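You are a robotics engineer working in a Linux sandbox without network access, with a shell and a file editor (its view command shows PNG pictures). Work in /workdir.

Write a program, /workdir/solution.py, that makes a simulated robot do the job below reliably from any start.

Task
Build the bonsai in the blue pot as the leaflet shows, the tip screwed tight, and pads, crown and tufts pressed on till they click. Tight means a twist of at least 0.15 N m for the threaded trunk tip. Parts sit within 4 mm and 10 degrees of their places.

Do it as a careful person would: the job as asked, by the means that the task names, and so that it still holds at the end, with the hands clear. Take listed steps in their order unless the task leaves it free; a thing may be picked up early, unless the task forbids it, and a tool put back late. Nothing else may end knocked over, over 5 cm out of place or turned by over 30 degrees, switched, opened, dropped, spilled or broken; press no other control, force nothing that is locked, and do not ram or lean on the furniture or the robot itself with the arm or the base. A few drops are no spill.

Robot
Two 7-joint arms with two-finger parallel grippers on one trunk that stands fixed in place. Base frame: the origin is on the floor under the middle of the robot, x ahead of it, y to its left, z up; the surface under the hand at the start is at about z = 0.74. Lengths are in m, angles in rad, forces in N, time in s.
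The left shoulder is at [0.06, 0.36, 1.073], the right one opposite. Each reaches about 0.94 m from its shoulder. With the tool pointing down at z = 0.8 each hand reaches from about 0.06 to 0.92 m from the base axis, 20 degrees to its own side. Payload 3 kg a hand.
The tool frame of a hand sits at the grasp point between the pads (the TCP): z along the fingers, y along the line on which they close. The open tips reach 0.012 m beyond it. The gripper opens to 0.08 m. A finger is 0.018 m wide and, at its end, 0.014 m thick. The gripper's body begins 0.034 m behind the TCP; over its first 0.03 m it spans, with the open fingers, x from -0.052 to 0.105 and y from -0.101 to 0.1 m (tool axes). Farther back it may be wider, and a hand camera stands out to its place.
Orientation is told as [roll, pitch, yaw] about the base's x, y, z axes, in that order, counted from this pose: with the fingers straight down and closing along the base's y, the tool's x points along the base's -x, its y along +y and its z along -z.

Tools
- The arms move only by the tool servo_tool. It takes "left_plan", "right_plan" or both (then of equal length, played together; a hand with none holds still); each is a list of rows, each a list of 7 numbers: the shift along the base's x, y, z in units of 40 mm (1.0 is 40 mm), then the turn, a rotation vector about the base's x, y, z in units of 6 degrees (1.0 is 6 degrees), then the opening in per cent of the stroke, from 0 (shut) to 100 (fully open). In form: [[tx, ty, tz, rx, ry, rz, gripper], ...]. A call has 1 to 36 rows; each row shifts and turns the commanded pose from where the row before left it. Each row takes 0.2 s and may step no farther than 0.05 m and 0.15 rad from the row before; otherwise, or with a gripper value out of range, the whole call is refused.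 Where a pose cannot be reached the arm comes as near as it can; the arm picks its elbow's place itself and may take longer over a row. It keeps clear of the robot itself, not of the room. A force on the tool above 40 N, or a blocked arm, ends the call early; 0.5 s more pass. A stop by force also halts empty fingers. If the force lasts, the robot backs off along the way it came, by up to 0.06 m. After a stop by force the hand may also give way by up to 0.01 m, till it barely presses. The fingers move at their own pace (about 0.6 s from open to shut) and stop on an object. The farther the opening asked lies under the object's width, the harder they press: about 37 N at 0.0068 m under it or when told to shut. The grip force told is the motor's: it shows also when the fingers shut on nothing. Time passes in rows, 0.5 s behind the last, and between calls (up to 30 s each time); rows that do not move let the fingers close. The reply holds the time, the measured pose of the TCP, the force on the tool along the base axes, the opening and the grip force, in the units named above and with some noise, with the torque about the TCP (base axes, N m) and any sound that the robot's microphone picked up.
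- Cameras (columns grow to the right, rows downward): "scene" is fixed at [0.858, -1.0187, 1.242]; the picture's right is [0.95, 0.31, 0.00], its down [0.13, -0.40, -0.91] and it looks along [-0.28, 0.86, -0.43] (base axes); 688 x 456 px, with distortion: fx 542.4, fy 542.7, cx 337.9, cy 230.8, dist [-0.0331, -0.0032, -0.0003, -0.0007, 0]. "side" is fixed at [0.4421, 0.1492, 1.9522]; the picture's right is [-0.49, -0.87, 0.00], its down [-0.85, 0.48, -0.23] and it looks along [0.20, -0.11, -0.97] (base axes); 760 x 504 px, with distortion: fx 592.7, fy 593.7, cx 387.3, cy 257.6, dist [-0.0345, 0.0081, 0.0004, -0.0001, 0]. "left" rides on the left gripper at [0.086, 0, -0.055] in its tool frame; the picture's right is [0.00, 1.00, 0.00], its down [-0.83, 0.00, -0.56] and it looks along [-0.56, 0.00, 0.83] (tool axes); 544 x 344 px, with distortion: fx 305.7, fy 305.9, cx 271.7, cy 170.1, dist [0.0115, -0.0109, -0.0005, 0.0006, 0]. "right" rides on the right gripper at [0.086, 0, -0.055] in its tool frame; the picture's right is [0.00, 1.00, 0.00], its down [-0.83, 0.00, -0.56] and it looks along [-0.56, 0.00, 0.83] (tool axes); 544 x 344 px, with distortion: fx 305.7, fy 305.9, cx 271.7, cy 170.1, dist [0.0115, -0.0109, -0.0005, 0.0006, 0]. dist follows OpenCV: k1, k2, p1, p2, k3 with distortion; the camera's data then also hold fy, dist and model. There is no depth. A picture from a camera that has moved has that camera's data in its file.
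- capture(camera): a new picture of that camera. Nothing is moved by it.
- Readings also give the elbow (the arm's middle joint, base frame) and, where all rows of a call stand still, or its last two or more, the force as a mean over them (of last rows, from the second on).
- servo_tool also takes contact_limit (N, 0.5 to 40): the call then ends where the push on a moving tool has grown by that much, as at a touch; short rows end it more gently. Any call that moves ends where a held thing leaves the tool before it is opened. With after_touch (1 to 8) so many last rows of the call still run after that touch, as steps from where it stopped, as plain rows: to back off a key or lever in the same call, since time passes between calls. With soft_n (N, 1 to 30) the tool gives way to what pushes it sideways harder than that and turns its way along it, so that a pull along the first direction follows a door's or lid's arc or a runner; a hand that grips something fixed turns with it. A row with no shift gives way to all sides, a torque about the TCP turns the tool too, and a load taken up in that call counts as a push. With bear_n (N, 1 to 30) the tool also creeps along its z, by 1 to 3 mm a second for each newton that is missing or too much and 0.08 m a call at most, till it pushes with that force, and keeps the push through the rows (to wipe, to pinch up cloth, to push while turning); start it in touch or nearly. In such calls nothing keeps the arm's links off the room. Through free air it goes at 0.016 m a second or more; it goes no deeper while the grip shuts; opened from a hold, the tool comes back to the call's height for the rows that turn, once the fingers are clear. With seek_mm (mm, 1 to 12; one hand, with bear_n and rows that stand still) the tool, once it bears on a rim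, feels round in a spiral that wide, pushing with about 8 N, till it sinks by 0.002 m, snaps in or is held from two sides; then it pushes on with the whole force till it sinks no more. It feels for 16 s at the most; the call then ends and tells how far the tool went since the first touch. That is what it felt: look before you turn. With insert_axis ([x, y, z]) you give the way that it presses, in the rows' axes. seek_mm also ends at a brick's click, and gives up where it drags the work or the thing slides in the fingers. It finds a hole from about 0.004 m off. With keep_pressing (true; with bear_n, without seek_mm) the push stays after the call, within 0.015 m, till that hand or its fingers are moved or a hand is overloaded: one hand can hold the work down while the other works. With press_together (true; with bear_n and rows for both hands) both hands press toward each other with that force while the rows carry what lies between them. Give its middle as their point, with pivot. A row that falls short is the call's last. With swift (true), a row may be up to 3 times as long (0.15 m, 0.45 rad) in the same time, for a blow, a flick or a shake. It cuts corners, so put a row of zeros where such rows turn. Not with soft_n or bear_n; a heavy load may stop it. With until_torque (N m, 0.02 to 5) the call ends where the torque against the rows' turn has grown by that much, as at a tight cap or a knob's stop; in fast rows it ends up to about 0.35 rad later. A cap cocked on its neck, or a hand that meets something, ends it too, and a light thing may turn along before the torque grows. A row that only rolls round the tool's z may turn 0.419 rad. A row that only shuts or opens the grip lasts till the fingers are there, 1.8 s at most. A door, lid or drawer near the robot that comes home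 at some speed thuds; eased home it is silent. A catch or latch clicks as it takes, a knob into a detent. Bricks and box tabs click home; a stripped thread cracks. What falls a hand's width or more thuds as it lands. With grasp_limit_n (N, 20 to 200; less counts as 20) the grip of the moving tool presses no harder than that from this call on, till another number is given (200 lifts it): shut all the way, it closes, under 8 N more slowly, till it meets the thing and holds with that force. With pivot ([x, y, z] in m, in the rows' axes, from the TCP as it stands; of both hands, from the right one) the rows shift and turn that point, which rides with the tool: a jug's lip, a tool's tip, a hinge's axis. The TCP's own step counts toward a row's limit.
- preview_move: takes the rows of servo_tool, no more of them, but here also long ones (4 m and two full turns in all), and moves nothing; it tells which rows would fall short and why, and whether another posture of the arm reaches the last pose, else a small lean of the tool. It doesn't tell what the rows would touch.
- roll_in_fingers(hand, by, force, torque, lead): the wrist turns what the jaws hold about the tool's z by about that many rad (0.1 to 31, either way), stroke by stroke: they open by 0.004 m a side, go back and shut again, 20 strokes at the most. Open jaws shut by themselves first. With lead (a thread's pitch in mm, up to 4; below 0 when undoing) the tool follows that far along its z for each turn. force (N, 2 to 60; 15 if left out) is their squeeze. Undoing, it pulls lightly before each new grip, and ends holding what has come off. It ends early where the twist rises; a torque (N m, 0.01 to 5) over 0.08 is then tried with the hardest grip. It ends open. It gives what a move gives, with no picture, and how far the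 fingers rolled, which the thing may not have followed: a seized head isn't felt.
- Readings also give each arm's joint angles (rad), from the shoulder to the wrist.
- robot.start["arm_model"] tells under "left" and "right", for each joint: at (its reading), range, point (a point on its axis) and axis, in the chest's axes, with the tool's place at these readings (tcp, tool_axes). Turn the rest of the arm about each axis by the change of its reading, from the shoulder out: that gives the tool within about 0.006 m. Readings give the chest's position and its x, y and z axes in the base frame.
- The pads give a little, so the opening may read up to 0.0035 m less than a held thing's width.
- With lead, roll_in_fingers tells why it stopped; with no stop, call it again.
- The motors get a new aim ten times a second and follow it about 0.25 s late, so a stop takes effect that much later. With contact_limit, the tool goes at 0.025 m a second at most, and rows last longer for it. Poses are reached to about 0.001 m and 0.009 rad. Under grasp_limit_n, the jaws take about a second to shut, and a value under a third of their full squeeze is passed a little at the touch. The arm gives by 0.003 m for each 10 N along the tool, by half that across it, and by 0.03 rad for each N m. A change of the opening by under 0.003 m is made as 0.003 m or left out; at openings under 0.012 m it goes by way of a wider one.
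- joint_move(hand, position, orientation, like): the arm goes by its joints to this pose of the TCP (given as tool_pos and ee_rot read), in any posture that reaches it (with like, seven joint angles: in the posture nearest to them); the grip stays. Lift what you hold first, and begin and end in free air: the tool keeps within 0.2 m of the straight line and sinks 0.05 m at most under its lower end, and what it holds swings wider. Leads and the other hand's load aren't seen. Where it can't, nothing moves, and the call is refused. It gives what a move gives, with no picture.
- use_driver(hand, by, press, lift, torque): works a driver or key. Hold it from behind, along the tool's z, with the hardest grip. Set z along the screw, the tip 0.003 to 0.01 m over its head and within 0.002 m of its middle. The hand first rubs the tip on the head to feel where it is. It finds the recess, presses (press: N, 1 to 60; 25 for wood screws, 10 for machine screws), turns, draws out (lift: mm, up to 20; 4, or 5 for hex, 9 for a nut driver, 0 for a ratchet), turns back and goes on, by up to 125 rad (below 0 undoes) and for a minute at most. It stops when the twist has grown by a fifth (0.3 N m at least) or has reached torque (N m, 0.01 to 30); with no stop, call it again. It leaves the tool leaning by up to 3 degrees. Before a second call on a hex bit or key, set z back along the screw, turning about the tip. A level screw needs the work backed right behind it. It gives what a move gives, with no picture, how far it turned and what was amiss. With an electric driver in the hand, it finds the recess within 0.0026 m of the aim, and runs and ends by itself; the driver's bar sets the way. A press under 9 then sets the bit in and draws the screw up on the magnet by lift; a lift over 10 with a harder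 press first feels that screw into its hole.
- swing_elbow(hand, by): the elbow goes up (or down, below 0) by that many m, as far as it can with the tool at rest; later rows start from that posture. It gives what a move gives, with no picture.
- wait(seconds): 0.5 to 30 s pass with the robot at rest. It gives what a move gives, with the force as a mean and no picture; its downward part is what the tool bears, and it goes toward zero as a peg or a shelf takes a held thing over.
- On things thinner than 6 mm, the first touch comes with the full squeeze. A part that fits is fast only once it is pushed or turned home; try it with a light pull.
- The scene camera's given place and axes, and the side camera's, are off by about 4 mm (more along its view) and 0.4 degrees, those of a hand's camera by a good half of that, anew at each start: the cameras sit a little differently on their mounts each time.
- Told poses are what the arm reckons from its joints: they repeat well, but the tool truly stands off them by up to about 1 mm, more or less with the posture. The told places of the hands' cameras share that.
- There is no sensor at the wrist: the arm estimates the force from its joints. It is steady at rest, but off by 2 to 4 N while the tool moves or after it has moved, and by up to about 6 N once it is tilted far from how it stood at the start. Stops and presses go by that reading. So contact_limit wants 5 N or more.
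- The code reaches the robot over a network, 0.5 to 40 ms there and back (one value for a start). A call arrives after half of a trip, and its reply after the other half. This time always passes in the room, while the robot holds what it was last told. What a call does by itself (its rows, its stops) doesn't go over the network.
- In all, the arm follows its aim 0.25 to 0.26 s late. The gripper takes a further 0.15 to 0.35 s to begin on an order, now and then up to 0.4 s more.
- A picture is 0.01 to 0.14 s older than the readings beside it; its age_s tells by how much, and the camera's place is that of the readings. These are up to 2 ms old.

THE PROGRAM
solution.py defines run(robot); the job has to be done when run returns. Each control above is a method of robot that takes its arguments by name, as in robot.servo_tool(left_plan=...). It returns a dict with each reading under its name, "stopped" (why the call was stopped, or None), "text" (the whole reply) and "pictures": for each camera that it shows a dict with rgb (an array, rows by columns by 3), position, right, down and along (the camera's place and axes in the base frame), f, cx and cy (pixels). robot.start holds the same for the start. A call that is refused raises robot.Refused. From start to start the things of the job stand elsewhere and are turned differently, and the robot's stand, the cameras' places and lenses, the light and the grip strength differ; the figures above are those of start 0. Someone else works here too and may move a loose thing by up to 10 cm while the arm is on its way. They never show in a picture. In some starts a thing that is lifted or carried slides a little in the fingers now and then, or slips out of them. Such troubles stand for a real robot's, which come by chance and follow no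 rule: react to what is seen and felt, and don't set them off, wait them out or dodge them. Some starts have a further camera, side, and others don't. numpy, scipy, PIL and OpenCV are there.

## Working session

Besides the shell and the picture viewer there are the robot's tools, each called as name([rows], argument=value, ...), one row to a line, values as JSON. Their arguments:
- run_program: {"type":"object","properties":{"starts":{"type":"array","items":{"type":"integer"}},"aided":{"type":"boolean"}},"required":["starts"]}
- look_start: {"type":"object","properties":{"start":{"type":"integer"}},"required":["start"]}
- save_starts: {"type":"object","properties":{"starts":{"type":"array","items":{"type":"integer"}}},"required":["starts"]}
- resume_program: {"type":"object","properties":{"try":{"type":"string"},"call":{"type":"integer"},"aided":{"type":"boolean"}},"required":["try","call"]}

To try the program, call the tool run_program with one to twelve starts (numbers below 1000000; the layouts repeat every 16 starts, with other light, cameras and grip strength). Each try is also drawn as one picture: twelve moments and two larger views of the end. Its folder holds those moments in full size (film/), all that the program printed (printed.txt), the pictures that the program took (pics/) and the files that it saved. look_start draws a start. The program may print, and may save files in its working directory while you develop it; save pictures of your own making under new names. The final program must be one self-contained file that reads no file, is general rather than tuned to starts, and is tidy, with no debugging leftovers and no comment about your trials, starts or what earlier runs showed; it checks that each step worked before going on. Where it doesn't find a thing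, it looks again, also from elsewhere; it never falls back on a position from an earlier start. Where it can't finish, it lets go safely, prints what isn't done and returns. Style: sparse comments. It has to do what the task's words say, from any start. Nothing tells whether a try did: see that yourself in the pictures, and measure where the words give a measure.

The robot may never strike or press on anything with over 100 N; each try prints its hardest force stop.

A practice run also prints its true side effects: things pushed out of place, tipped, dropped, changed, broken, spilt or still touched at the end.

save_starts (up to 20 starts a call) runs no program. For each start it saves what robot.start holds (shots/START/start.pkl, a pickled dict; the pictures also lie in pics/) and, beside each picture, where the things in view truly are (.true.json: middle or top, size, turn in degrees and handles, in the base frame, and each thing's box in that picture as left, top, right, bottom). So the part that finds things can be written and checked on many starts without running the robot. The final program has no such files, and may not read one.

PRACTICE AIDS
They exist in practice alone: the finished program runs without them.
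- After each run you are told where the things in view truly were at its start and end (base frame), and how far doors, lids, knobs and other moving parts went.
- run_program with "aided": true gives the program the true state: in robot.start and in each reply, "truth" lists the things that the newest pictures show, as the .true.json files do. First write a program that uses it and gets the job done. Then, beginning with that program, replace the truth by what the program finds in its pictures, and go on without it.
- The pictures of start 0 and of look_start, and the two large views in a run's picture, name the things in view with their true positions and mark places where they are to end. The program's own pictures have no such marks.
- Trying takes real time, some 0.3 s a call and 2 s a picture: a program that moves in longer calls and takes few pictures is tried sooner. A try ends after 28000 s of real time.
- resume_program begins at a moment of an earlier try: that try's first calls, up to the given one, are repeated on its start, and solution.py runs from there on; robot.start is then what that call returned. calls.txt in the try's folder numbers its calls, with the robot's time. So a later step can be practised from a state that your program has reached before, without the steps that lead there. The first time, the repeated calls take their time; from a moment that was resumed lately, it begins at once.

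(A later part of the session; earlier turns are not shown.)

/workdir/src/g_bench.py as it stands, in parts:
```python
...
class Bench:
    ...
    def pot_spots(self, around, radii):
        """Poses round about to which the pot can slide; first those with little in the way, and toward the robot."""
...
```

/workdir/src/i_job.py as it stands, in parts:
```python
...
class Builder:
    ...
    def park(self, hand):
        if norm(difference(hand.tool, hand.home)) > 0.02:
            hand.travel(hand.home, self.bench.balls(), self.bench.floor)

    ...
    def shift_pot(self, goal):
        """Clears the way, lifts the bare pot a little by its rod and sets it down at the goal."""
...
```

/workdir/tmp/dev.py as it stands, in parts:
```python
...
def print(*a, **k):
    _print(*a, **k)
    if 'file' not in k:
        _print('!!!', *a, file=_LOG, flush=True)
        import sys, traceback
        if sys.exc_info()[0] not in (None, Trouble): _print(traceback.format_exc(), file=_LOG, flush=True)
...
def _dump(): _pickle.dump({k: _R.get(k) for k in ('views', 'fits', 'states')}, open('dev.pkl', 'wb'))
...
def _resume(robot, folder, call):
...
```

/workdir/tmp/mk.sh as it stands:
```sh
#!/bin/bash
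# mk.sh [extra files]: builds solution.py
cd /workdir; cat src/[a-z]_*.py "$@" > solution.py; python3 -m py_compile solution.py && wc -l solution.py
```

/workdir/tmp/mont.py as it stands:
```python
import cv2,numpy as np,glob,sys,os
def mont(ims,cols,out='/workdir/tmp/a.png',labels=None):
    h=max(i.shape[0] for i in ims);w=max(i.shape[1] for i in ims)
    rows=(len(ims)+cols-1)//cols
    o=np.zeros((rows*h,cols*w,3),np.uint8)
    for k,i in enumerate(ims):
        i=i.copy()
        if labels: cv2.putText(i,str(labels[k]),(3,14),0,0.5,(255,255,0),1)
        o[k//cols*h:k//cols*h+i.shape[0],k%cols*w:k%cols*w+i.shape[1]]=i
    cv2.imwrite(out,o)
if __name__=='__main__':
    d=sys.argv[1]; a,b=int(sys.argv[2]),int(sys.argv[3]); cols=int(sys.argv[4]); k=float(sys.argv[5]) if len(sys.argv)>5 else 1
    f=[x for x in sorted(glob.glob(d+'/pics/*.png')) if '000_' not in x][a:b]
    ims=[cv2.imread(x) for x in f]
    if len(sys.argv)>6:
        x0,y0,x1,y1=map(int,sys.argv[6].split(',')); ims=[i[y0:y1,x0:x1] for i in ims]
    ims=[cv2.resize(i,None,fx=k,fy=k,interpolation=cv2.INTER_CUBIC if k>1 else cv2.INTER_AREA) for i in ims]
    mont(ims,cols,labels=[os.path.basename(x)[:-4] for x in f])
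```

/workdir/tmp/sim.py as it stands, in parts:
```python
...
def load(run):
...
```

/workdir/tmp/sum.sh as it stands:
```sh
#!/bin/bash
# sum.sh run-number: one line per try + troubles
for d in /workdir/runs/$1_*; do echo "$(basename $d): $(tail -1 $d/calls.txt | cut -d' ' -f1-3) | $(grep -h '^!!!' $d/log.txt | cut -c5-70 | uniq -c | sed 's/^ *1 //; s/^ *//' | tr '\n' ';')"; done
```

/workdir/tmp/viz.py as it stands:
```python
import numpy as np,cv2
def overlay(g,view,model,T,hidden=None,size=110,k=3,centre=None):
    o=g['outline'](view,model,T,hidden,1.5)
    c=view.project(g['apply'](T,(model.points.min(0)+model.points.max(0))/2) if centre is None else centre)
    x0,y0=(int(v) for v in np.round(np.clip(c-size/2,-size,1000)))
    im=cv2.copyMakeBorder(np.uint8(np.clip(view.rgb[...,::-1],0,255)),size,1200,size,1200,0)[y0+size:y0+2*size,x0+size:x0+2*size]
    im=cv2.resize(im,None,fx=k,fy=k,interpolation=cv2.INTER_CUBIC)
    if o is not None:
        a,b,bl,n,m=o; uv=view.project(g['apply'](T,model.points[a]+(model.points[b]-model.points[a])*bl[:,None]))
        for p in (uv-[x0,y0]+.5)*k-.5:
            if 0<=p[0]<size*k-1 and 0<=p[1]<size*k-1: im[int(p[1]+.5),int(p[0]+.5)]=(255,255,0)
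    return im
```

```bash
cd /workdir; sed -n 128,150p runs/039_start100/calls.txt | cut -c1-260; cat runs/039_start100/printed.txt | tail -5; cat tmp/off.py; python3 - <<'E'
import cv2,numpy as np
ims=[cv2.imread(f'/workdir/runs/039_start100/film/{n}.png') for n in ('04_193s','05_256s','06_398s')]
print([i.shape for i in ims])
cv2.imwrite('/workdir/tmp/a.png',np.hstack(ims))
E
```

```text
128 257.8 s servo_tool
129 257.8 s capture
130 280.2 s servo_tool
131 281.3 s servo_tool
132 281.3 s capture
133 282.8 s servo_tool
134 282.8 s capture
135 283.8 s servo_tool
136 284.5 s servo_tool
137 285.2 s servo_tool
138 287.9 s servo_tool
139 288.6 s servo_tool
140 289.7 s servo_tool
141 291.2 s servo_tool
142 299.5 s servo_tool
143 300.2 s servo_tool
144 301.1 s swing_elbow
145 301.9 s swing_elbow
146 302.6 s swing_elbow
147 304.4 s servo_tool
148 307.9 s servo_tool
149 309.0 s servo_tool
150 310.5 s servo_tool
tip: no grasp takes the tip to its place
tip: no grasp takes the tip to its place
tip: no grasp takes the tip to its place
tip: no grasp takes the tip to its place
Not done: tip, pad on the red section, pad on the red section, pad on the yellow section, pad on the yellow section, pad on the blue section, pad on the blue section, pad on the white section, pad on the orange section, crown on the tip
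# offline helpers
import sys,glob,json,pickle,os
import numpy as np,cv2
from scipy.optimize import least_squares
np.set_printoptions(precision=2,suppress=True,linewidth=190)
def src(*names):
    g={}
    for n in names: exec(compile(open('/workdir/src/'+n+'.py').read(),n,'exec'),g)
    return g
def loadpic(path):
    c=json.load(open(path.replace('.png','.json')))
    c['rgb']=cv2.imread(path)[:,:,::-1].copy(); return c
def pics(run,cam=''):
    return [x for x in sorted(glob.glob(f'/workdir/runs/{run}*/pics/*{cam}.png'),key=lambda p:int(os.path.basename(p).split('_')[0])) if '/000_' not in x]
from mont import mont
def survey(g,s):
    f=glob.glob(f'/workdir/runs/*_start{s}/views.pkl')[-1]
    m={h:(np.zeros(7),np.ones(3)) for h in ('left','right')}
    return [(h,g['View'](p,*m[h],t,w)) for h,p,t,w in pickle.load(open(f,'rb'))]
[(400, 640, 3), (400, 640, 3), (400, 640, 3)]
```

View /workdir/tmp/a.png

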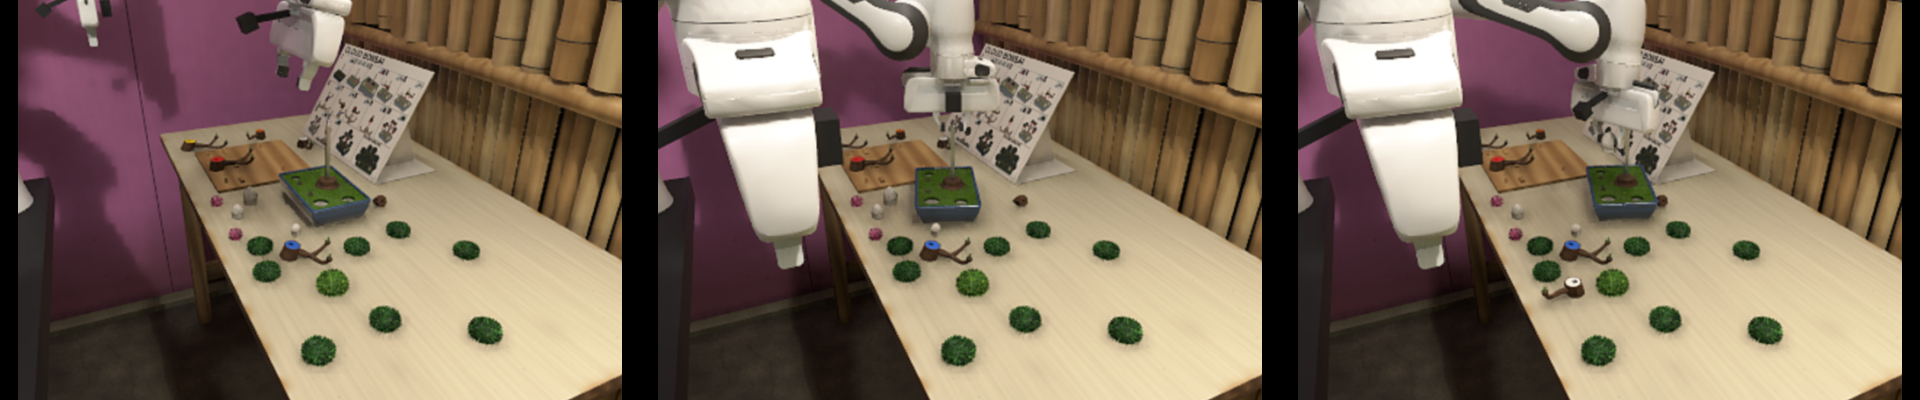

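```bash
cd /workdir; for d in runs/03[0-9]_start*; do [ -f $d/log.txt ] || continue; echo "$(basename $d): $(grep -h '\] pot \[\|>> shift_pot' $d/log.txt | sed -E 's/^\[([0-9]+)[^ ]* pot \[ *([-0-9.]+) +([-0-9.]+).* h([-0-9.]+) m.*/\2,\3,\4/; s/.*shift_pot.*/SHIFT/' | awk -F, '{ if ($0=="SHIFT") {printf "SHIFT "} else if (NR==1 || ($1-x)^2+($2-y)^2>25 || ($3-h)^2>4) {printf "%s ", $0}; if ($0!="SHIFT") {x=$1;y=$2;h=$3} }')"; done | grep -v ': [^ ]* $' | cut -c1-200; echo; bash tmp/sum.sh 039 | cut -c1-260
```

```text
030_start64: 720.,-36.,-78.3 SHIFT SHIFT 687.6,-56.4,-78.5 
030_start75: 764.,73.3,10.9 SHIFT 723.7,75.8,11.3 
030_start79: 644.2,20.1,-90.0 SHIFT 603.,0.1,-110.1 
034_start80: 720.5,-35.5,-78.2 SHIFT SHIFT 687.,-53.7,-98.2 
034_start84: 745.3,70.2,-90.0 SHIFT 716.2,91.3,-110.0 
034_start86: 736.4,108.9,110.2 729.9,106.8,107.6 
036_start88: 
039_start100: 745.6,69.2,-90.0 SHIFT SHIFT 788.,67.5,-108.5 
039_start96: 719.9,-34.7,-78.3 SHIFT 686.,-54.4,-98.4 
039_start99: 695.2,20.2,-90.0 SHIFT 655.6,20.4,-108.7 

039_start100: 678 1249.5 s | 8 tip: no grasp takes the tip to its place;Not done: tip, pad on the red section, pad on the red section, pad;
039_start101: 681 1252.0 s | medium rock: the medium rock slipped out;The bonsai is built.;
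039_start102: 846 1351.9 s | large rock: the large rock slipped out;The bonsai is built.;
039_start111: 623 1190.9 s | The bonsai is built.;
039_start96: 669 1250.5 s | The bonsai is built.;
039_start97: 775 1430.9 s | small rock: the small rock is not where it was;blue section: the blue slipped out;pad on the yellow section: the pad slipped out;The bonsai is built.;
039_start98: 672 1210.9 s | large rock: the orange is not where it was;The bonsai is built.;
039_start99: 695 1283.4 s | pad on the red section: the pad is not where it was;The bonsai is built.;
```

```bash
cd /workdir; for s in 97 111; do echo "--- $s"; awk '/== 11 /{f=1} f' runs/039_start$s/log.txt | grep 'built \[\|^.*== \|straighten' | sed -E 's/^\[[^ ]* +//; s/share//; s/ last.*//' | cut -c1-100 | paste -sd' ' | sed 's/== /\n== /g' | sed -E 's/built \[[0-9, ]*\] \[[^]]*\]mm \[ *[-0-9.]+ +[-0-9.]+ +([-0-9.]+) *\]deg +([0-9.]+) n[0-9]+/\1(\2)/g'; done
```

```text
--- 97

== 11 pad on the red section 0.2(0.83) 0.5(0.85) >> straighten  0.6(0.81) 
== 12 pad on the red section 0.5(0.94) 0.3(0.88) >> straighten  0.3(0.83) 
== 13 pad on the yellow section -0.1(0.97) -0.2(0.92) >> straighten  0.6(0.94) 
== 14 pad on the yellow section 
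== 14 pad on the yellow section -0.1(0.97) -0.1(0.95) >> straighten  -1.9(0.97) 2.8(1.00) 0.5(1.00) 
== 15 pad on the blue section 3.(0.76) 3.1(0.87) >> straighten  2.7(0.95) 2.1(0.69) 2.7(0.86) 
== 16 pad on the blue section 2.8(0.97) 2.7(0.97) >> straighten  2.8(1.00) 2.3(1.00) 1.7(1.00) 
== 17 pad on the white section -0.4(0.98) -0.6(0.99) >> straighten  -0.3(1.00) 
== 18 pad on the orange section -0.4(0.85) -0.4(0.90) >> straighten  -0.4(1.00) 
== 19 crown on the tip 0.(0.50) 0.(0.69)
--- 111

== 11 pad on the red section 0.5(0.72) 0.3(0.81) >> straighten  0.4(0.95) 
== 12 pad on the red section 0.5(0.81) 0.3(0.78) >> straighten  0.1(0.65) 
== 13 pad on the yellow section -0.3(0.95) -0.3(0.96) >> straighten  -0.5(0.91) 
== 14 pad on the yellow section -0.5(0.93) -0.4(0.96) >> straighten  -0.2(1.00) 
== 15 pad on the blue section 1.8(0.72) 1.8(0.74) >> straighten  1.2(0.92) 
== 16 pad on the blue section 1.4(0.99) 1.6(0.99) >> straighten  1.4(1.00) 
== 17 pad on the white section -0.2(0.98) 0.2(0.97) >> straighten  -0.9(1.00) 
== 18 pad on the orange section -0.2(0.93) -0.3(0.93) >> straighten  0.(0.00) 
== 19 crown on the tip 0.(1.00) 0.(1.00)
```

```bash
cd /workdir; awk '/== 14 /{f=1} /== 17/{f=0} f' runs/039_start97/log.txt | grep -v ' pot \[\|held \[\| part \[\|loose' | cut -c1-200 | tail -42; grep -n 'blue' runs/039_start97/log.txt | grep -v loose | cut -c1-220 | head -12; awk '/== 7 /{f=1} /== 11/{f=0} f' runs/039_start97/log.txt | grep 'built\|lowered\|==' | cut -c1-160
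```

```text
[1055|177|c536]     right stopped: stopped in row 8 (right hand): the held thing left the tool; the commanded pose is now the measured one | heard None F [-0.1, -2.1, 0.9] w 0.0385 z 0.8957 []
[1058|177|c536]     travel right [-166.3  -92.4  -91.4]mm [-2.4 -0.7 26.1]deg ik [0.03, 0.32, 0.01, 1.83, 0.26, 1.29, -2.51] real [0.36, 0.07, -0.43, 2.46, 0.07, 0.98, -3.02]
!!! pad on the yellow section: the pad slipped out
[1078|177|c551]     elbow 3 left [-0.1, 0.48, 0.68, 1.47, -0.16, 1.53, 0.58] [0.06, 0.43, 0.46, 1.47, -0.06, 1.52, 0.52]
[1124|185|c576] inspect pad [ 422.5 -387.7  740.3] z[0.0, 0.0, 1.0] h0.0 True True 140
[1124|185|c576] >> make_room 
[1124|186|c576] == 14 pad on the yellow section
[1124|188|c576] plan pad right cost 0.78 lean 22 w 52 at [0.  0.  7.5] drop 0 from [ 425.3 -388.1  756.2] z[-0.37, 0.07, -0.93] h-10.0 to [ 628.6 -290.9  868.4] z[-0.28, 0.25, -0.93] h-41.3
[1147|188|c586]   took pad w 0.0482 grip 34.8
[1151|189|c588]    built [143] [ 0.2  0.  -0.3]mm [-0.   0.1 -0.1]deg share 0.97 n109 last 0.97 n109
[1153|189|c591]    built [143, 144] [-0.1  0.1 -0.3]mm [-0.   0.  -0.1]deg share 0.95 n229 last 0.93 n121
[1158|189|c593]   lowered to 1.2 (asked -2) off [ 0.9 -1.6  1.2]mm [-0.  -0.1  0.2]deg F [1.8, -1.1, 0.9] w 0.0482
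[1158|189|c594]     right stopped: None | heard snap F [-3.6, -3.3, 17.7] w 0.0482 z 0.8675 []
[1160|189|c594]   pressed 19 seek 0 off [ 1.3 -1.8 -0.2]mm [-0.  -0.1  0.2]deg F [-3.6, -3.3, 17.7] w 0.0482
[1164|189|c596] >> straighten 
[1164|189|c597]    built [145] [ 0.4 -0.  -0.3]mm [ 0.  -0.  -1.9]deg share 0.97 n31 last 0.97 n31
[1174|189|c606]    built [146] [0.1 0.1 0.1]mm [-0.   0.   2.8]deg share 1.00 n11 last 1.00 n11
[1183|190|c613]    built [147] [ 0.2 -0.  -0.1]mm [0.  0.  0.5]deg share 1.00 n11 last 1.00 n11
[1183|190|c613] == 15 pad on the blue section
[1183|190|c613] plan pad right cost 0.26 lean -0 w 52 at [0. 0. 5.] drop 0 from [ 627.5 -532.5  754.3] z[0.0, 0.0, -1.0] h180.0 to [ 685.5 -248.   891.8] z[-0.0, 0.0, -1.0] h-40.0
[1200|190|c624]   took pad w 0.049 grip 34.9
[1205|190|c626]    built [150] [-0.2  0.  -0. ]mm [ 0. -0.  3.]deg share 0.76 n102 last 0.76 n102
[1208|191|c630]    built [150, 151] [-0.1  0.  -0. ]mm [ 0.1 -0.   3.1]deg share 0.87 n178 last 0.99 n75
[1213|191|c632]   lowered to 1.6 (asked -2) off [-0.  -0.3  1.6]mm [-0.1  0.  -0.1]deg F [-1.0, -0.5, 2.0] w 0.049
[1213|191|c633]     right stopped: None | heard snap F [-6.2, -1.4, 18.0] w 0.049 z 0.8918 []
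[1215|191|c633]   pressed 19 seek 0 off [ 0.2 -0.9  0.1]mm [-0.3 -0.2 -0.2]deg F [-6.2, -1.4, 18.0] w 0.049
[1219|191|c635] >> straighten 
[1219|191|c636]    built [152] [-0.1  0.4  0. ]mm [ 0.  -0.   2.7]deg share 0.95 n42 last 0.95 n42
[1228|191|c643]    built [153] [0.  0.3 0.2]mm [-0.  -0.1  2.1]deg share 0.69 n49 last 0.69 n49
[1237|191|c650]    built [154] [-0.2  0.2  0. ]mm [ 0.  -0.   2.7]deg share 0.86 n49 last 0.86 n49
[1246|191|c656] == 16 pad on the blue section
[1246|192|c656] plan pad right cost 0.85 lean -22 w 52 at [0.  0.  7.5] drop 0 from [ 380.1 -501.   756.2] z[-0.35, 0.13, -0.93] h160.0 to [ 702.3 -200.1  893.7] z[-0.24, -0.29, -0.93] h-130.0
[1265|193|c669]   took pad w 0.0482 grip 35.1
[1270|193|c671]    built [157] [ 0.  -0.   0.1]mm [-0.  -0.   2.8]deg share 0.97 n90 last 0.97 n90
[1272|193|c674]    built [157, 158] [0.1 0.2 0.1]mm [-0.  -0.   2.7]deg share 0.97 n147 last 1.00 n59
[1278|193|c678]   lowered to 1.1 (asked -2) off [-0.3  0.   1.1]mm [-0.   0.  -0.1]deg F [-1.3, -1.6, 4.5] w 0.0482
[1278|193|c679]     right stopped: None | heard snap F [-6.7, -3.2, 18.9] w 0.0482 z 0.8937 []
[1280|193|c679]   pressed 19 seek 0 off [-0.5  0.1 -0.4]mm [ 0.   0.1 -0.1]deg F [-6.7, -3.2, 18.9] w 0.0482
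[1284|193|c681] >> straighten 
[1284|193|c682]    built [159] [ 0.1  0.  -0. ]mm [0.  0.  2.8]deg share 1.00 n44 last 1.00 n44
[1295|194|c689]    built [160] [0.1 0.3 0.1]mm [-0.   0.   2.3]deg share 1.00 n45 last 1.00 n45
[1304|194|c696]    built [161] [0.1 0.6 0.1]mm [-0.   0.   1.7]deg share 1.00 n44 last 1.00 n44
115:[529|124|c284] == 7 blue section
116:[529|124|c284] plan blue right cost 1.04 lean -0 w 35 at [0.  0.  2.5] drop 47 from [324.   42.9 755.9] z[-0.04, 0.02, -1.0] h19.6 to [ 625.8 -199.8  866.3] z[0.0, 0.0, -1.0] h8.2
119:[552|124|c298]   took blue w 0.0324 grip 35.0
122:!!! blue section: the blue slipped out
128:[596|136|c333] == 7 blue section
129:[596|137|c333] plan blue right cost 1.13 lean -0 w 35 at [0.  0.  2.5] drop 47 from [356.   29.5 756. ] z[0.07, -0.0, -1.0] h22.5 to [ 626.1 -200.   866.7] z[0.0, 0.0, -1.0] h-1.8
133:[626|137|c346]   took blue w 0.0326 grip 34.7
276:[1183|190|c613] == 15 pad on the blue section
297:[1246|191|c656] == 16 pad on the blue section
[529|124|c284] == 7 blue section
[596|136|c333] == 7 blue section
[638|137|c354]   lowered to 47.1 (asked 47) off [ 0.5  0.4 47.1]mm [-0.1  0.1 -0.2]deg F [-0.7, 1.0, 0.4] w 0.0326
[641|137|c357]    built [92] [ 0.1 -0.   0.9]mm [-0.   0.1  2.9]deg share 1.00 n169 last 1.00 n169
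[641|137|c357] == 8 white section
[675|141|c377]   lowered to 12.7 (asked 12) off [ 0.   0.  12.7]mm [-0.2 -0.3  0.1]deg F [-0.6, 1.2, -0.7] w 0.0299
[679|141|c380]    built [97] [-0.2  0.2  1.2]mm [-0.  -0.   0.3]deg share 0.94 n103 last 0.94 n103
[679|141|c380] == 9 orange section
[723|149|c406]   lowered to 22.5 (asked -2) off [ 0.1  0.4 22.5]mm [-0.1  0.3 -0. ]deg F [-0.3, 0.6, 1.1] w 0.027
[728|149|c408]   lowered to 0.5 (asked -2) off [0.2 0.9 0.5]mm [0.2 0.  0. ]deg F [-2.6, -3.4, 7.6] w 0.027
[732|150|c411]    built [102] [0.1 0.2 0.3]mm [ 0.  -0.  -0.3]deg share 0.95 n184 last 0.95 n184
[732|150|c411] == 10 tip
[777|160|c431]   lowered to 3.2 (asked 3) off [-0.2 -0.8  3.2]mm [-0.1  0.1 -0. ]deg F [2.3, -0.7, -1.5] w 0.0243
[921|161|c454]    built [108] [ 0.1  0.  -0.2]mm [ 0.  0. -0.]deg share 1.00 n61 last 1.00 n61
```

```bash
cd /workdir; cp -r src src_bak5; grep -m2 '\] pot \[\|loose' runs/039_start102/log.txt | cut -c1-700; grep '== ' runs/039_start102/log.txt | head -14; cat > tmp/x2.py <<'E'


def run(robot):
    B = _resume(robot, '039_start102', CALL)
    try:
        b = B.bench
        spots = b.pot_spots(b.pot, (0.08,))
        B.shift_pot(spots[0])
        for h in B.hands: B.park(h)
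    finally: _dump()
E
python3 - <<'E'
import pickle
print(list(pickle.load(open('/workdir/runs/039_start102/dev.pkl','rb'))['states']))
E
```

```text
[88|10|c53] pot [735.1 109.1 739.8] z[0.0, 0.0, 1.0] h110.1 mounts [array([-0.8, -1.9,  1.1, -3.5,  0.4, -0.4,  3.4]), array([ 1. ,  0.2, -2.8,  2. ,  3.6, -1.6, -0.3])]
[88|10|c53] loose 20 [('crown', 740, -338, 0), ('pad', 498, -348, 0), ('pad', 578, -368, 0), ('pad', 665, -215, 0), ('pad', 563, -215, 0), ('pad', 785, -125, 0), ('pad', 868, -223, 0), ('pad', 590, -103, 0), ('pad', 583, -20, 0), ('tuft', 455, 382, 0), ('tuft', 518, 225, 0), ('red', 519, 401, 0), ('yellow', 520, 501, 1), ('blue', 519, 306, 0), ('white', 781, 563, 0), ('orange', 789, 441, 0), ('tip', 633, 607, 111), ('medium rock', 494, 24, 0), ('small rock', 542, 95, 0), ('large rock', 580, 182, 0)]
[88|32|c53] == 0 large rock
[438|62|c345] == 0 large rock
[438|62|c345] == 1 medium rock
[503|73|c375] == 2 small rock
[553|90|c405] == 3 tuft
[590|94|c427] == 4 tuft
[625|99|c449] == 5 red section
[658|101|c471] == 6 yellow section
[697|102|c496] == 7 blue section
[735|105|c519] == 8 white section
[768|106|c541] == 9 orange section
[809|107|c569] == 10 tip
[990|111|c619] == 11 pad on the red section
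[1028|114|c641] == 12 pad on the red section
[53, 345, 375, 405, 427, 449, 471, 496, 519, 541, 569, 619, 641, 667, 693, 726, 749, 768, 793, 818]
```

```bash
cd /workdir; sed -i 's/CALL/53/' tmp/x2.py; bash tmp/mk.sh tmp/dev.py tmp/x2.py; awk '/== 0 /{f=1} /== 1 /{f=0} f' runs/039_start102/log.txt | grep -v ' pot \[[0-9]*\(, [0-9]*\)*\] ' | cut -c1-170 | head -60
```

```text
2299 solution.py
[88|32|c53] == 0 large rock
[88|39|c53] plan large rock left cost 0.58 lean -8 w 36 at [0.  0.  7.5] drop 0 from [579.1 181.2 766.1] z[0.13, 0.05, -0.99] h19.6 to [743.9 181.9 803.7] z[0.07, 0.12, -
[128|39|c57]    part [21] [ 0.9 -1.2  0. ]mm [-0. -0.  0.]deg share 0.84 n69 last 0.84 n69
[131|39|c61]    part [21, 22] [ 0.2 -0.   0.1]mm [ 0. -0.  0.]deg share 0.81 n171 last 0.77 n102
[137|39|c66]    held [23] [1.6 0.8 0.2]mm [0.  0.1 0. ]deg share 0.94 n79 last 0.94 n79
[139|39|c67]   took large rock w 0.0342 grip 24.5
[143|40|c70]    held [24] [-0.4  0.4 -0.8]mm [0.1 0.6 0. ]deg share 0.91 n76 last 0.91 n76
[144|40|c72]    held [25] [ 0.6 -0.1 -2.5]mm [-0.   0.4  0. ]deg share 0.95 n73 last 0.95 n73
[151|40|c78]   lowered to 4.5 (asked -3) off [0.6 0.2 4.5]mm [-0.1  0.1  0.1]deg F [0.9, 0.4, -0.7] w 0.0342
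[155|40|c81]   lowered to 5.4 (asked -3) off [0.2 1.3 5.4]mm [-0.2 -0.3  0.1]deg F [5.2, 0.4, 2.2] w 0.0327
[159|40|c86]   lowered to 7.4 (asked -3) off [2.4 0.4 7.4]mm [ 0.1 -0.2 -0.2]deg F [0.6, 1.6, 1.6] w 0.0312
[163|40|c90]   lowered to 7.2 (asked -3) off [1.2 1.5 7.2]mm [-0.2  0.4  0.3]deg F [0.4, 0.7, 1.0] w 0.0312
[168|40|c95]   lowered to 9.3 (asked -3) off [-1.1 -0.   9.3]mm [ 0.1 -0.2 -0.2]deg F [1.0, -0.2, 1.5] w 0.0312
[172|40|c99]   lowered to 9.0 (asked -3) off [-0.1 -1.4  9. ]mm [0.2 0.  0.2]deg F [2.4, 1.3, 2.0] w 0.0312
[176|40|c104]   lowered to 7.6 (asked -3) off [ 1.7 -1.1  7.6]mm [-0.1 -0.3 -0.4]deg F [-1.1, 0.5, 1.2] w 0.0312
[180|40|c108]   lowered to 8.9 (asked -3) off [3.5 0.3 8.9]mm [0.2 0.3 0.1]deg F [-0.4, -0.4, 1.9] w 0.0312
[184|40|c112]   lowered to 7.4 (asked -3) off [2.3 2.9 7.4]mm [-0.1 -0.2  0.1]deg F [0.5, 0.1, 0.4] w 0.0312
[187|40|c115]   lowered to 7.4 (asked -3) off [-0.2  3.7  7.4]mm [-0.3  0.3  0.2]deg F [-0.3, -0.3, -0.2] w 0.0312
[192|40|c120]   lowered to 7.9 (asked -3) off [-0.6  3.6  7.9]mm [ 0.1 -0.1  0.1]deg F [2.6, -0.7, 0.3] w 0.0308
[197|40|c125]   lowered to 12.0 (asked -3) off [-3.6  0.2 12. ]mm [-0.1  0.1 -0.2]deg F [3.0, 0.0, 0.0] w 0.03
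[201|40|c130]   lowered to 9.6 (asked -3) off [ 0.4 -0.1  9.6]mm [-0.   0.2 -0.2]deg F [-0.3, -0.6, 0.3] w 0.0296
[204|40|c133]    held [26] [ 2.2 -1.  -0.3]mm [-0.   0.1  0. ]deg share 0.90 n70 last 0.90 n70
[206|40|c135]    held [27] [ 2.3 -1.1 -0.4]mm [-0.1  0.3 -0. ]deg share 0.97 n68 last 0.97 n68
[212|40|c142]   lowered to 9.8 (asked -3) off [ 0.5 -0.1  9.8]mm [-0.   0.1  0.2]deg F [0.3, -0.1, 0.0] w 0.0296
[217|40|c147]   lowered to 9.7 (asked -3) off [-0.5  1.8  9.7]mm [ 0.1 -0.2 -0.3]deg F [0.5, 0.2, 0.5] w 0.0296
[221|40|c152]   lowered to 9.6 (asked -3) off [2.  0.5 9.6]mm [ 0.1 -0.1  0.3]deg F [0.3, 0.8, 0.5] w 0.0296
[225|40|c157]   lowered to 9.6 (asked -3) off [0.7 1.2 9.6]mm [ 0.1 -0.1 -0.2]deg F [-0.5, -0.8, 1.0] w 0.0296
[228|40|c160]   lowered to 10.0 (asked -3) off [-0.8  1.  10. ]mm [0.2 0.3 0.2]deg F [2.1, 0.4, -0.2] w 0.0296
[232|40|c164]   lowered to 10.2 (asked -3) off [ 0.2 -1.7 10.2]mm [-0.2 -0.2 -0.2]deg F [3.1, 0.4, 0.2] w 0.0296
[237|40|c169]   lowered to 9.6 (asked -3) off [ 0.8 -2.1  9.6]mm [-0.2  0.1  0.4]deg F [0.1, -0.6, 0.0] w 0.0296
[240|40|c172]   lowered to 11.5 (asked -3) off [ 3.6  0.3 11.5]mm [ 0.2 -0.2 -0.1]deg F [0.5, 0.1, 0.3] w 0.0296
[243|40|c176]   lowered to 9.6 (asked -3) off [2.1 3.1 9.6]mm [-0.3  0.  -0.2]deg F [0.4, 0.5, 1.3] w 0.0296
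[247|40|c180]   lowered to 9.8 (asked -3) off [0.1 3.1 9.8]mm [ 0.2 -0.2  0.4]deg F [0.4, 0.1, 1.5] w 0.0296
[250|40|c183]   lowered to 9.6 (asked -3) off [-1.3  3.3  9.6]mm [-0.1  0.3 -0.1]deg F [0.1, 0.0, 1.1] w 0.0296
[255|40|c188]   lowered to 11.2 (asked -3) off [-1.2  0.5 11.2]mm [-0.1 -0.3 -0.1]deg F [2.1, 0.2, 0.4] w 0.0293
[259|40|c193]   lowered to 11.2 (asked -3) off [-0.4 -1.7 11.2]mm [-0.2 -0.4  0. ]deg F [2.1, -0.3, 1.1] w 0.0293
[264|40|c198]   lowered to 11.7 (asked -3) off [-0.5 -3.8 11.7]mm [-0.  0. -0.]deg F [2.5, 0.7, 3.0] w 0.0293
[266|40|c201]   lowered to 11.4 (asked -3) off [ 0.1 -3.9 11.4]mm [-0.1  0.2 -0. ]deg F [-0.5, 0.2, 1.0] w 0.0293
[270|40|c206]   lowered to 12.1 (asked -3) off [ 1.5 -3.5 12.1]mm [-0.2 -0.1 -0.1]deg F [-0.2, -0.2, 1.6] w 0.0293
[273|40|c209]   lowered to 12.3 (asked -3) off [ 3.1 -1.4 12.3]mm [ 0.5 -0.   0. ]deg F [0.2, -0.7, 2.0] w 0.0293
[277|40|c214]   lowered to 14.2 (asked -3) off [ 4.2  2.3 14.2]mm [ 0.1 -0.1 -0. ]deg F [-1.5, -1.2, 3.4] w 0.0293
[282|40|c219]   lowered to 10.9 (asked -3) off [-1.4  2.4 10.9]mm [ 0.1 -0.4 -0.1]deg F [2.6, -0.1, 1.4] w 0.0293
[286|40|c224]   lowered to 14.2 (asked -3) off [ 5.7 -0.5 14.2]mm [ 0.  -0.   0.1]deg F [-0.8, 0.1, 2.5] w 0.0289
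[290|41|c229]   lowered to 13.6 (asked -3) off [ 5.4  2.6 13.6]mm [ 0.2 -0.3  0.1]deg F [0.5, 0.2, 1.7] w 0.0289
[292|41|c232]   lowered to 11.8 (asked -3) off [ 4.1  3.7 11.8]mm [0.  0.3 0. ]deg F [0.9, 0.7, 0.4] w 0.0289
[295|41|c235]   lowered to 11.6 (asked -3) off [ 0.6 -0.2 11.6]mm [0.  0.3 0. ]deg F [0.7, 1.4, 0.9] w 0.0289
[298|41|c238]    held [28] [ 3.7 -1.1  0.1]mm [-0.  -0.2 -0. ]deg share 0.92 n76 last 0.92 n76
[301|41|c241]    held [29] [ 4.  -0.9 -0. ]mm [-0.1 -0.2 -0. ]deg share 0.97 n75 last 0.97 n75
[305|41|c245]   lowered to 12.1 (asked -3) off [ 0.6 -0.3 12.1]mm [0.  0.2 0. ]deg F [0.9, 0.1, 1.2] w 0.0289
[309|41|c250]   lowered to 12.2 (asked -3) off [-0.7  1.4 12.2]mm [-0.   0.1 -0. ]deg F [1.4, -0.6, 1.8] w 0.0289
[312|41|c254]   lowered to 12.3 (asked -3) off [ 2.1 -0.  12.3]mm [-0.1 -0.3 -0. ]deg F [0.9, 0.9, 1.0] w 0.0289
[315|41|c257]   lowered to 12.2 (asked -3) off [ 1.2  1.3 12.2]mm [ 0.   0.1 -0. ]deg F [1.2, 0.3, 0.8] w 0.0289
[319|41|c262]   lowered to 12.7 (asked -3) off [-0.9  0.5 12.7]mm [ 0.1 -0.5  0.1]deg F [4.4, 1.1, 1.0] w 0.0285
[324|41|c267]   lowered to 12.5 (asked -3) off [ 0.2 -1.8 12.5]mm [0.  0.  0.2]deg F [2.7, 0.7, 0.1] w 0.0285
[328|41|c272]   lowered to 12.5 (asked -3) off [ 0.4 -1.8 12.5]mm [ 0.  -0.  -0.3]deg F [1.3, 1.3, 1.4] w 0.0281
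[333|41|c277]   lowered to 13.1 (asked -3) off [ 2.5  1.  13.1]mm [0.4 0.5 0.5]deg F [-0.6, 3.1, 2.6] w 0.0281
[337|41|c282]   lowered to 13.0 (asked -3) off [ 3.1  3.  13. ]mm [-0.  -0.2 -0.2]deg F [2.2, 2.2, 0.5] w 0.0281
[341|41|c287]   lowered to 13.0 (asked -3) off [ 0.3  2.8 13. ]mm [0.2 0.1 0.3]deg F [1.4, 1.4, 0.9] w 0.0281
[345|41|c292]   lowered to 13.9 (asked -3) off [-1.6  2.6 13.9]mm [-0.2  0.1 -0. ]deg F [2.6, -1.2, 1.5] w 0.0277
!!! large rock: the large rock slipped out
```

resume_program(try="039_start102", call=53)

```text
start 102: the program ran to its end; ended at 116 s after 12 calls; force stops 0; side effects: none; picture: runs/040_start102/film.png
truly, at the start (base frame, m): glazed pot middle [0.736, 0.109, 0.839], turned 110.0 degrees; large rock middle [0.583, 0.181, 0.76], turned -73.0 degrees; medium rock middle [0.497, 0.022, 0.755], turned 107.0 degrees; small rock middle [0.545, 0.093, 0.753], turned -73.0 degrees; thickest trunk section middle [0.565, 0.398, 0.768], turned -178.0 degrees; thick trunk section middle [0.564, 0.503, 0.768], turned -4.0 degrees; medium trunk section middle [0.551, 0.306, 0.768], turned -91.0 degrees; thin trunk section middle [0.768, 0.547, 0.759], turned 55.0 degrees; thinnest trunk section middle [0.809, 0.435, 0.759], turned -15.0 degrees; blossom tuft middle [0.52, 0.223, 0.75], turned 87.0 degrees; blossom tuft middle [0.456, 0.382, 0.75], turned -158.0 degrees; foliage pad middle [0.789, -0.124, 0.75], turned -119.0 degrees; foliage pad middle [0.593, -0.104, 0.75], turned -72.0 degrees; foliage pad middle [0.499, -0.348, 0.75], turned -53.0 degrees; foliage pad middle [0.669, -0.215, 0.75], turned 132.0 degrees; foliage pad middle [0.872, -0.224, 0.75], turned 98.0 degrees
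truly, at the end (base frame, m): glazed pot middle [0.668, 0.067, 0.839], turned 110.0 degrees; medium rock middle [0.497, 0.022, 0.755], turned 107.0 degrees; small rock middle [0.545, 0.093, 0.753], turned -73.0 degrees; thickest trunk section middle [0.565, 0.398, 0.768], turned -178.0 degrees; thick trunk section middle [0.564, 0.503, 0.768], turned -4.0 degrees; medium trunk section middle [0.551, 0.306, 0.768], turned -91.0 degrees; thin trunk section middle [0.768, 0.547, 0.759], turned 55.0 degrees; thinnest trunk section middle [0.809, 0.435, 0.759], turned -15.0 degrees; blossom tuft middle [0.52, 0.223, 0.75], turned 87.0 degrees; blossom tuft middle [0.456, 0.382, 0.75], turned -158.0 degrees; foliage pad middle [0.789, -0.124, 0.75], turned -119.0 degrees; foliage pad middle [0.593, -0.104, 0.75], turned -72.0 degrees; foliage pad middle [0.499, -0.348, 0.75], turned -53.0 degrees; foliage pad middle [0.669, -0.215, 0.75], turned 132.0 degrees; foliage pad middle [0.872, -0.224, 0.75], turned 98.0 degrees; foliage pad middle [0.565, -0.216, 0.75], turned -168.0 degrees
```

```bash
cd /workdir; python3 - <<'E'
import re,glob
for f in sorted(glob.glob('runs/03[0-9]_start*/log.txt')):
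    cur=None; out=[]
    for l in open(f):
        m=re.search(r'== (\d+) ',l)
        if m: cur=int(m[1]); 
        if cur is None or cur>2: continue
        if m: out.append(f'|{cur}:')
        m=re.search(r'took \w+ rock w ([\d.]+) grip ([\d.]+)',l)
        if m: out.append(f'g{float(m[2]):.0f}w{float(m[1])*1e3:.1f}')
        m=re.search(r'held \[\d+\] \[\s*(\S+)\s+(\S+)\s+(\S+)\s*\]mm',l)
        if m: out.append(f'({m[1]},{m[3]})')
        m=re.search(r'lowered to (\S+) .* w (\S+)',l)
        if m: out.append(m[1])
        if l.startswith('!!!'): out.append('!')
    s=' '.join(out)
    if any(float(x)>2 for x in out if re.fullmatch(r'-?[\d.]+',x)) or '!' in out: print(f[5:-8],s[:330])
    else: print(f[5:-8],'ok',[x for x in out if re.fullmatch(r'-?[\d.]+',x)], out[1:3])
E
```

```text
030_start64 |0: (-0.2,-1.) g44w33.8 (2.3,-1.) (0.5,-0.2) 6.8 1.4 |1: ! |1: (-1.1,-1.1) g44w25.9 (1.9,-0.1) (0.2,0.1) 5.0 -0.2 |2: (1.2,-1.3) g44w20.2 (-0.5,0.2) (-0.1,0.) -0.7
030_start67 |0: (2.8,-1.6) g33w33.8 (-1.2,0.4) (-0.8,0.1) -1.1 |1: (3.,-0.3) g32w25.1 (1.6,-0.5) (1.7,-0.8) 4.1 5.7 -1.1 |2: (1.2,-1.1) g34w19.6 (0.1,-0.5) (-0.3,-1.) -1.1
030_start69 |0: ! |0: (5.4,-0.6) g24w31.2 (-0.7,1.3) (-0.1,0.6) 7.6 7.9 5.5 6.9 6.1 8.2 8.5 8.5 5.7 4.6 6.4 6.6 7.1 ! |0: (1.8,-2.9) g26w33.6 (0.2,-0.2) (0.5,-0.4) 6.0 0.5 |1: (4.6,-0.8) g26w25.8 (-0.9,0.7) (-0.6,0.8) 7.1 7.8 0.8 |2: ! |2: (-0.3,-1.2) g26w19.8 ! !
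030_start71 |0: (2.6,-1.2) g28w33.2 (-0.1,0.6) (-0.6,1.2) 7.6 7.9 8.1 8.8 1.9 |1: (1.8,-1.9) g27w24.8 (0.7,-0.3) (0.4,-0.3) -1.0 |2: (0.6,-0.7) g27w21.2 (0.5,-0.5) (0.5,-0.1) 4.9 5.1 0.1
030_start75 ok ['-0.0', '-0.2', '-1.0'] ['(0.2,-0.9)', 'g36w33.8']
030_start79 |0: (1.3,-0.8) g34w32.8 (0.9,-0.8) (1.6,-1.5) 7.4 2.7 |1: (0.2,0.2) g34w26.3 (0.,-0.1) (-0.1,-0.3) -0.3 |2: (-0.3,0.) g35w21.1 (0.7,-0.2) (1.1,-0.2) 5.7 0.2
034_start80 |0: (2.,-1.3) g22w34.0 (0.4,-1.4) (0.8,-1.7) 4.8 -0.6 |1: (1.4,-1.5) g22w26.5 (0.7,-0.1) (0.4,-0.2) -1.0 |2: (0.3,-1.) g22w20.7 (-0.4,-0.1) (0.2,-0.5) -0.8
034_start82 |0: (1.8,-0.5) g32w34.0 (-0.9,0.4) (-0.5,-0.1) 3.9 1.8 |1: (-0.2,-0.1) g31w26.9 (0.3,-0.4) (0.5,-0.7) -0.2 |2: (4.9,-0.1) g31w19.0 (0.8,0.1) (1.4,-0.3) 0.7
034_start84 |0: (1.3,0.) g23w32.6 (-2.3,0.8) (2.7,-2.6) 8.8 7.6 10.0 9.5 8.4 4.9 8.3 10.5 10.4 10.1 8.8 8.5 8.3 5.5 5.8 11.0 11.4 11.4 11.1 10.8 10.2 9.3 10.0 9.7 9.8 ! |0: ! |0: ! |0: ! !
034_start85 |0: (3.6,-1.4) g30w34.5 (-1.8,0.1) (-0.6,-1.8) -1.3 |1: (0.3,-1.4) g30w26.2 (1.,-0.6) (1.2,-0.6) 4.6 6.1 -1.2 |2: (-1.4,-0.7) g30w21.2 (3.3,1.1) (2.,-1.3) 1.8
034_start86 ok ['-0.5', '-0.5', '-0.8'] ['(3.4,-0.5)', 'g36w34.1']
034_start87 |0: (3.4,-0.9) g21w33.9 (-0.1,-0.2) (0.4,-0.7) 4.6 5.1 3.9 7.2 3.3 0.7 |1: (1.2,-1.1) g21w25.4 (0.8,-1.) (0.8,-0.8) -0.6 |2: (-0.4,-1.1) g21w21.5 (0.7,-0.2) (1.1,-1.5) -1.2
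034_start88 ok ['1.2', '-0.5', '-1.0'] ['(2.2,-1.8)', 'g45w33.9']
034_start95 |0: (1.9,-2.6) g27w34.0 (0.6,-1.) (1.,-1.8) 4.4 4.3 4.9 5.7 -1.0 |1: (1.5,-1.5) g27w26.6 (0.3,-0.5) (0.3,-0.3) -0.9 |2: (1.2,-1.6) g27w20.4 (0.5,-0.5) (0.7,-0.6) -1.4
035_start88 ok [] []
036_start88 ok [] []
037_start88 ok [] []
038_start88 ok [] []
039_start100 ok ['-0.7', '-0.1', '-1.5'] ['(2.5,-1.8)', 'g34w34.3']
039_start101 |0: (2.4,-1.3) g44w33.8 (-1.8,-0.3) (0.2,-2.1) 5.1 4.8 5.5 5.5 -1.5 |1: (4.1,-0.7) ! |1: (0.1,-1.1) g44w26.0 (-1.1,0.1) (-1.1,0.2) 5.2 6.1 6.8 6.8 -0.2 |2: (2.2,-0.5) g44w20.8 (1.6,0.1) (0.9,0.7) -0.5
039_start102 |0: (1.6,0.2) g24w34.2 (-0.4,-0.8) (0.6,-2.5) 4.5 5.4 7.4 7.2 9.3 9.0 7.6 8.9 7.4 7.4 7.9 12.0 9.6 (2.2,-0.3) (2.3,-0.4) 9.8 9.7 9.6 9.6 10.0 10.2 9.6 11.5 9.6 9.8 9.6 11.2 11.2 11.7 11.4 12.1 12.3 14.2 10.9 14.2 13.6 11.8 11.6 (3.7,0.1) (4.,-0.) 12.1 12.2 12.3 12.2 12.7 12.5 12.5 13.1 13.0 13.0 13.9 ! |0: |1: (2.9,-1.8) g25w27.
039_start111 |0: (1.7,-1.5) g42w33.9 (-1.,0.6) (-0.5,0.4) 1.0 |1: (1.,-1.2) g42w26.3 (-0.4,0.4) (-0.5,0.) -0.4 |2: (0.4,-0.1) (0.4,4.9) g42w19.9 (-0.1,-0.5) (0.,-0.7) 5.3 -0.5
039_start96 ok ['-0.6', '-0.5', '-0.6'] ['(1.6,-1.4)', 'g38w33.7']
039_start97 |0: (1.5,-0.8) g35w32.9 (0.1,-1.4) (0.4,-2.1) 4.9 6.1 7.9 7.5 2.4 |1: (-0.2,-0.9) g35w26.3 (2.2,0.1) (2.4,0.2) -0.2 |2: ! |2: (-0.1,-0.5) g34w19.1 (1.3,-0.) (1.1,-0.2) -0.8
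039_start98 |0: (4.,-2.5) g23w30.9 (-1.5,0.2) (-1.4,-0.1) 5.2 5.5 6.2 6.0 -0.9 |1: (-0.1,-0.6) g23w26.3 (0.8,-0.) (0.6,-0.2) -0.5 |2: (4.8,-0.) g23w19.5 (0.9,-0.6) (0.9,-0.5) -1.0
039_start99 ok ['-0.6', '-0.8', '-0.8'] ['(1.8,-1.6)', 'g33w34.4']
```

```bash
cd /workdir/tmp; for s in 102 101 98 97; do grep -m3 'held \[' ../runs/039_start$s/log.txt | sed -E 's/.*held \[([0-9]+)\].*/\1/' | paste -sd' '; done; python3 ov.py 110 4 4 039_start102 held:23 held:25 held:27 held:29 039_start101 held:$(grep -m1 'held \[' ../runs/039_start101/log.txt | sed -E 's/.*held \[([0-9]+)\].*/\1/') 039_start98 held:$(grep -m1 'held \[' ../runs/039_start98/log.txt | sed -E 's/.*held \[([0-9]+)\].*/\1/') 039_start97 held:$(grep -m1 'held \[' ../runs/039_start97/log.txt | sed -E 's/.*held \[([0-9]+)\].*/\1/') 039_start96 held:$(grep 'held \[' ../runs/039_start96/log.txt | head -1 | sed -E 's/.*held \[([0-9]+)\].*/\1/')
```

```text
23 24 25
23 24 25
51 52 53
23 24 25
```

View /workdir/tmp/a.png

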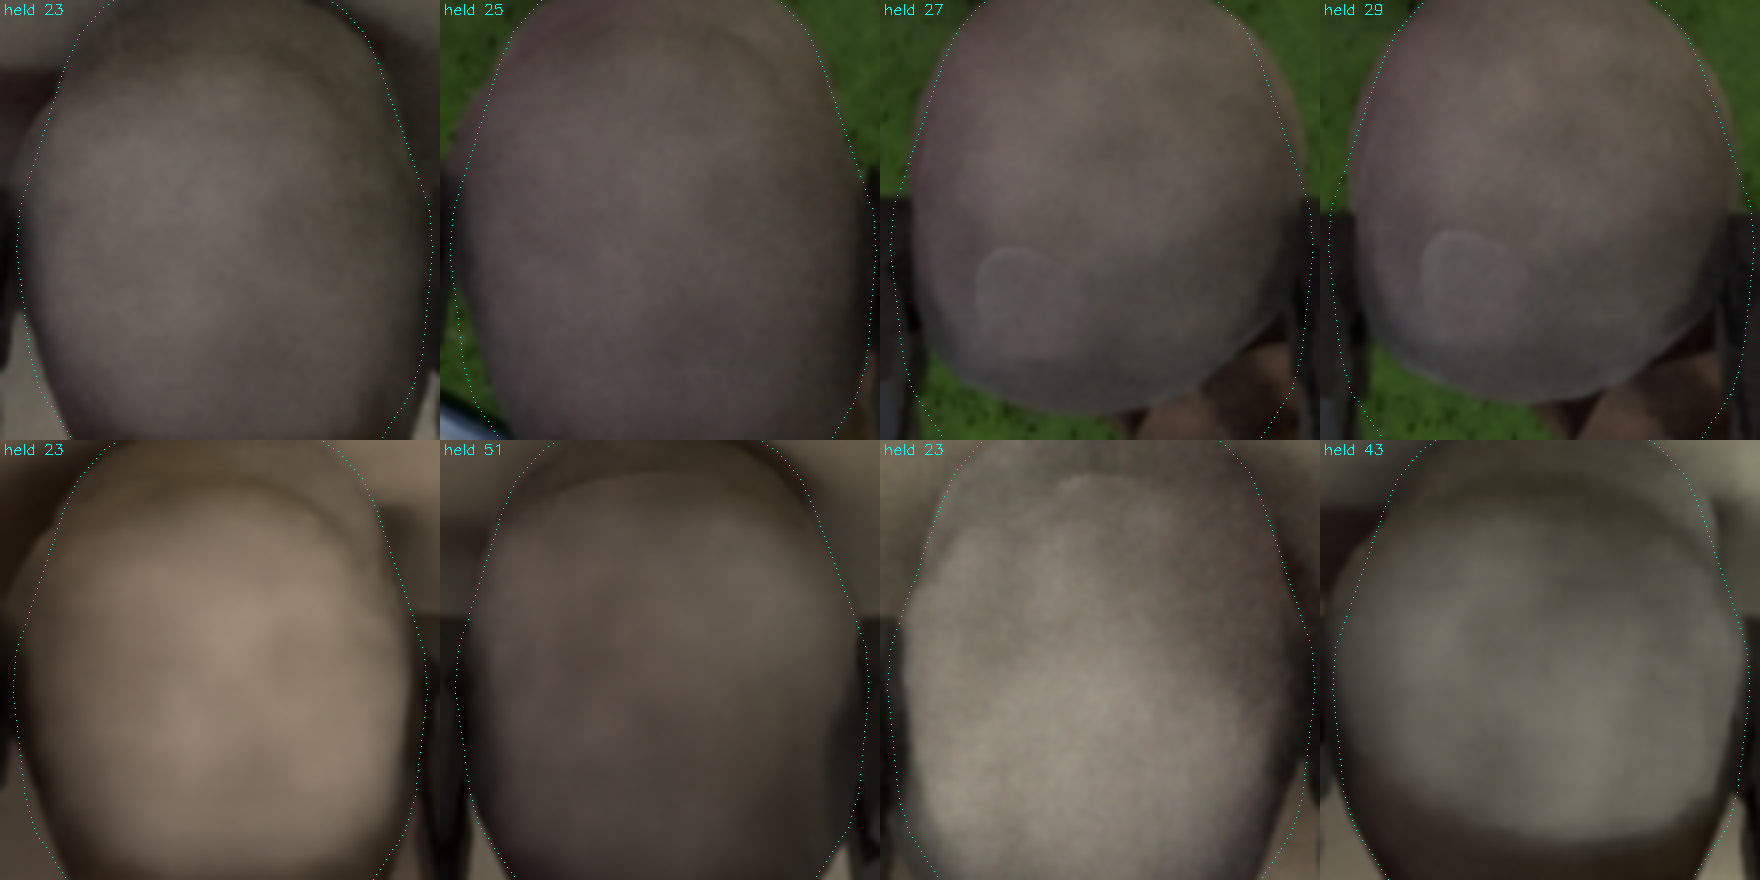

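```bash
cd /workdir/tmp; python3 ov.py 210 2 4 039_start102 held:23 held:25 held:27 held:29 039_start101 held:23 held:25 039_start98 held:51 held:53 039_start97 held:23 held:25 039_start96 held:43 held:45
```

```text
(no output)
```

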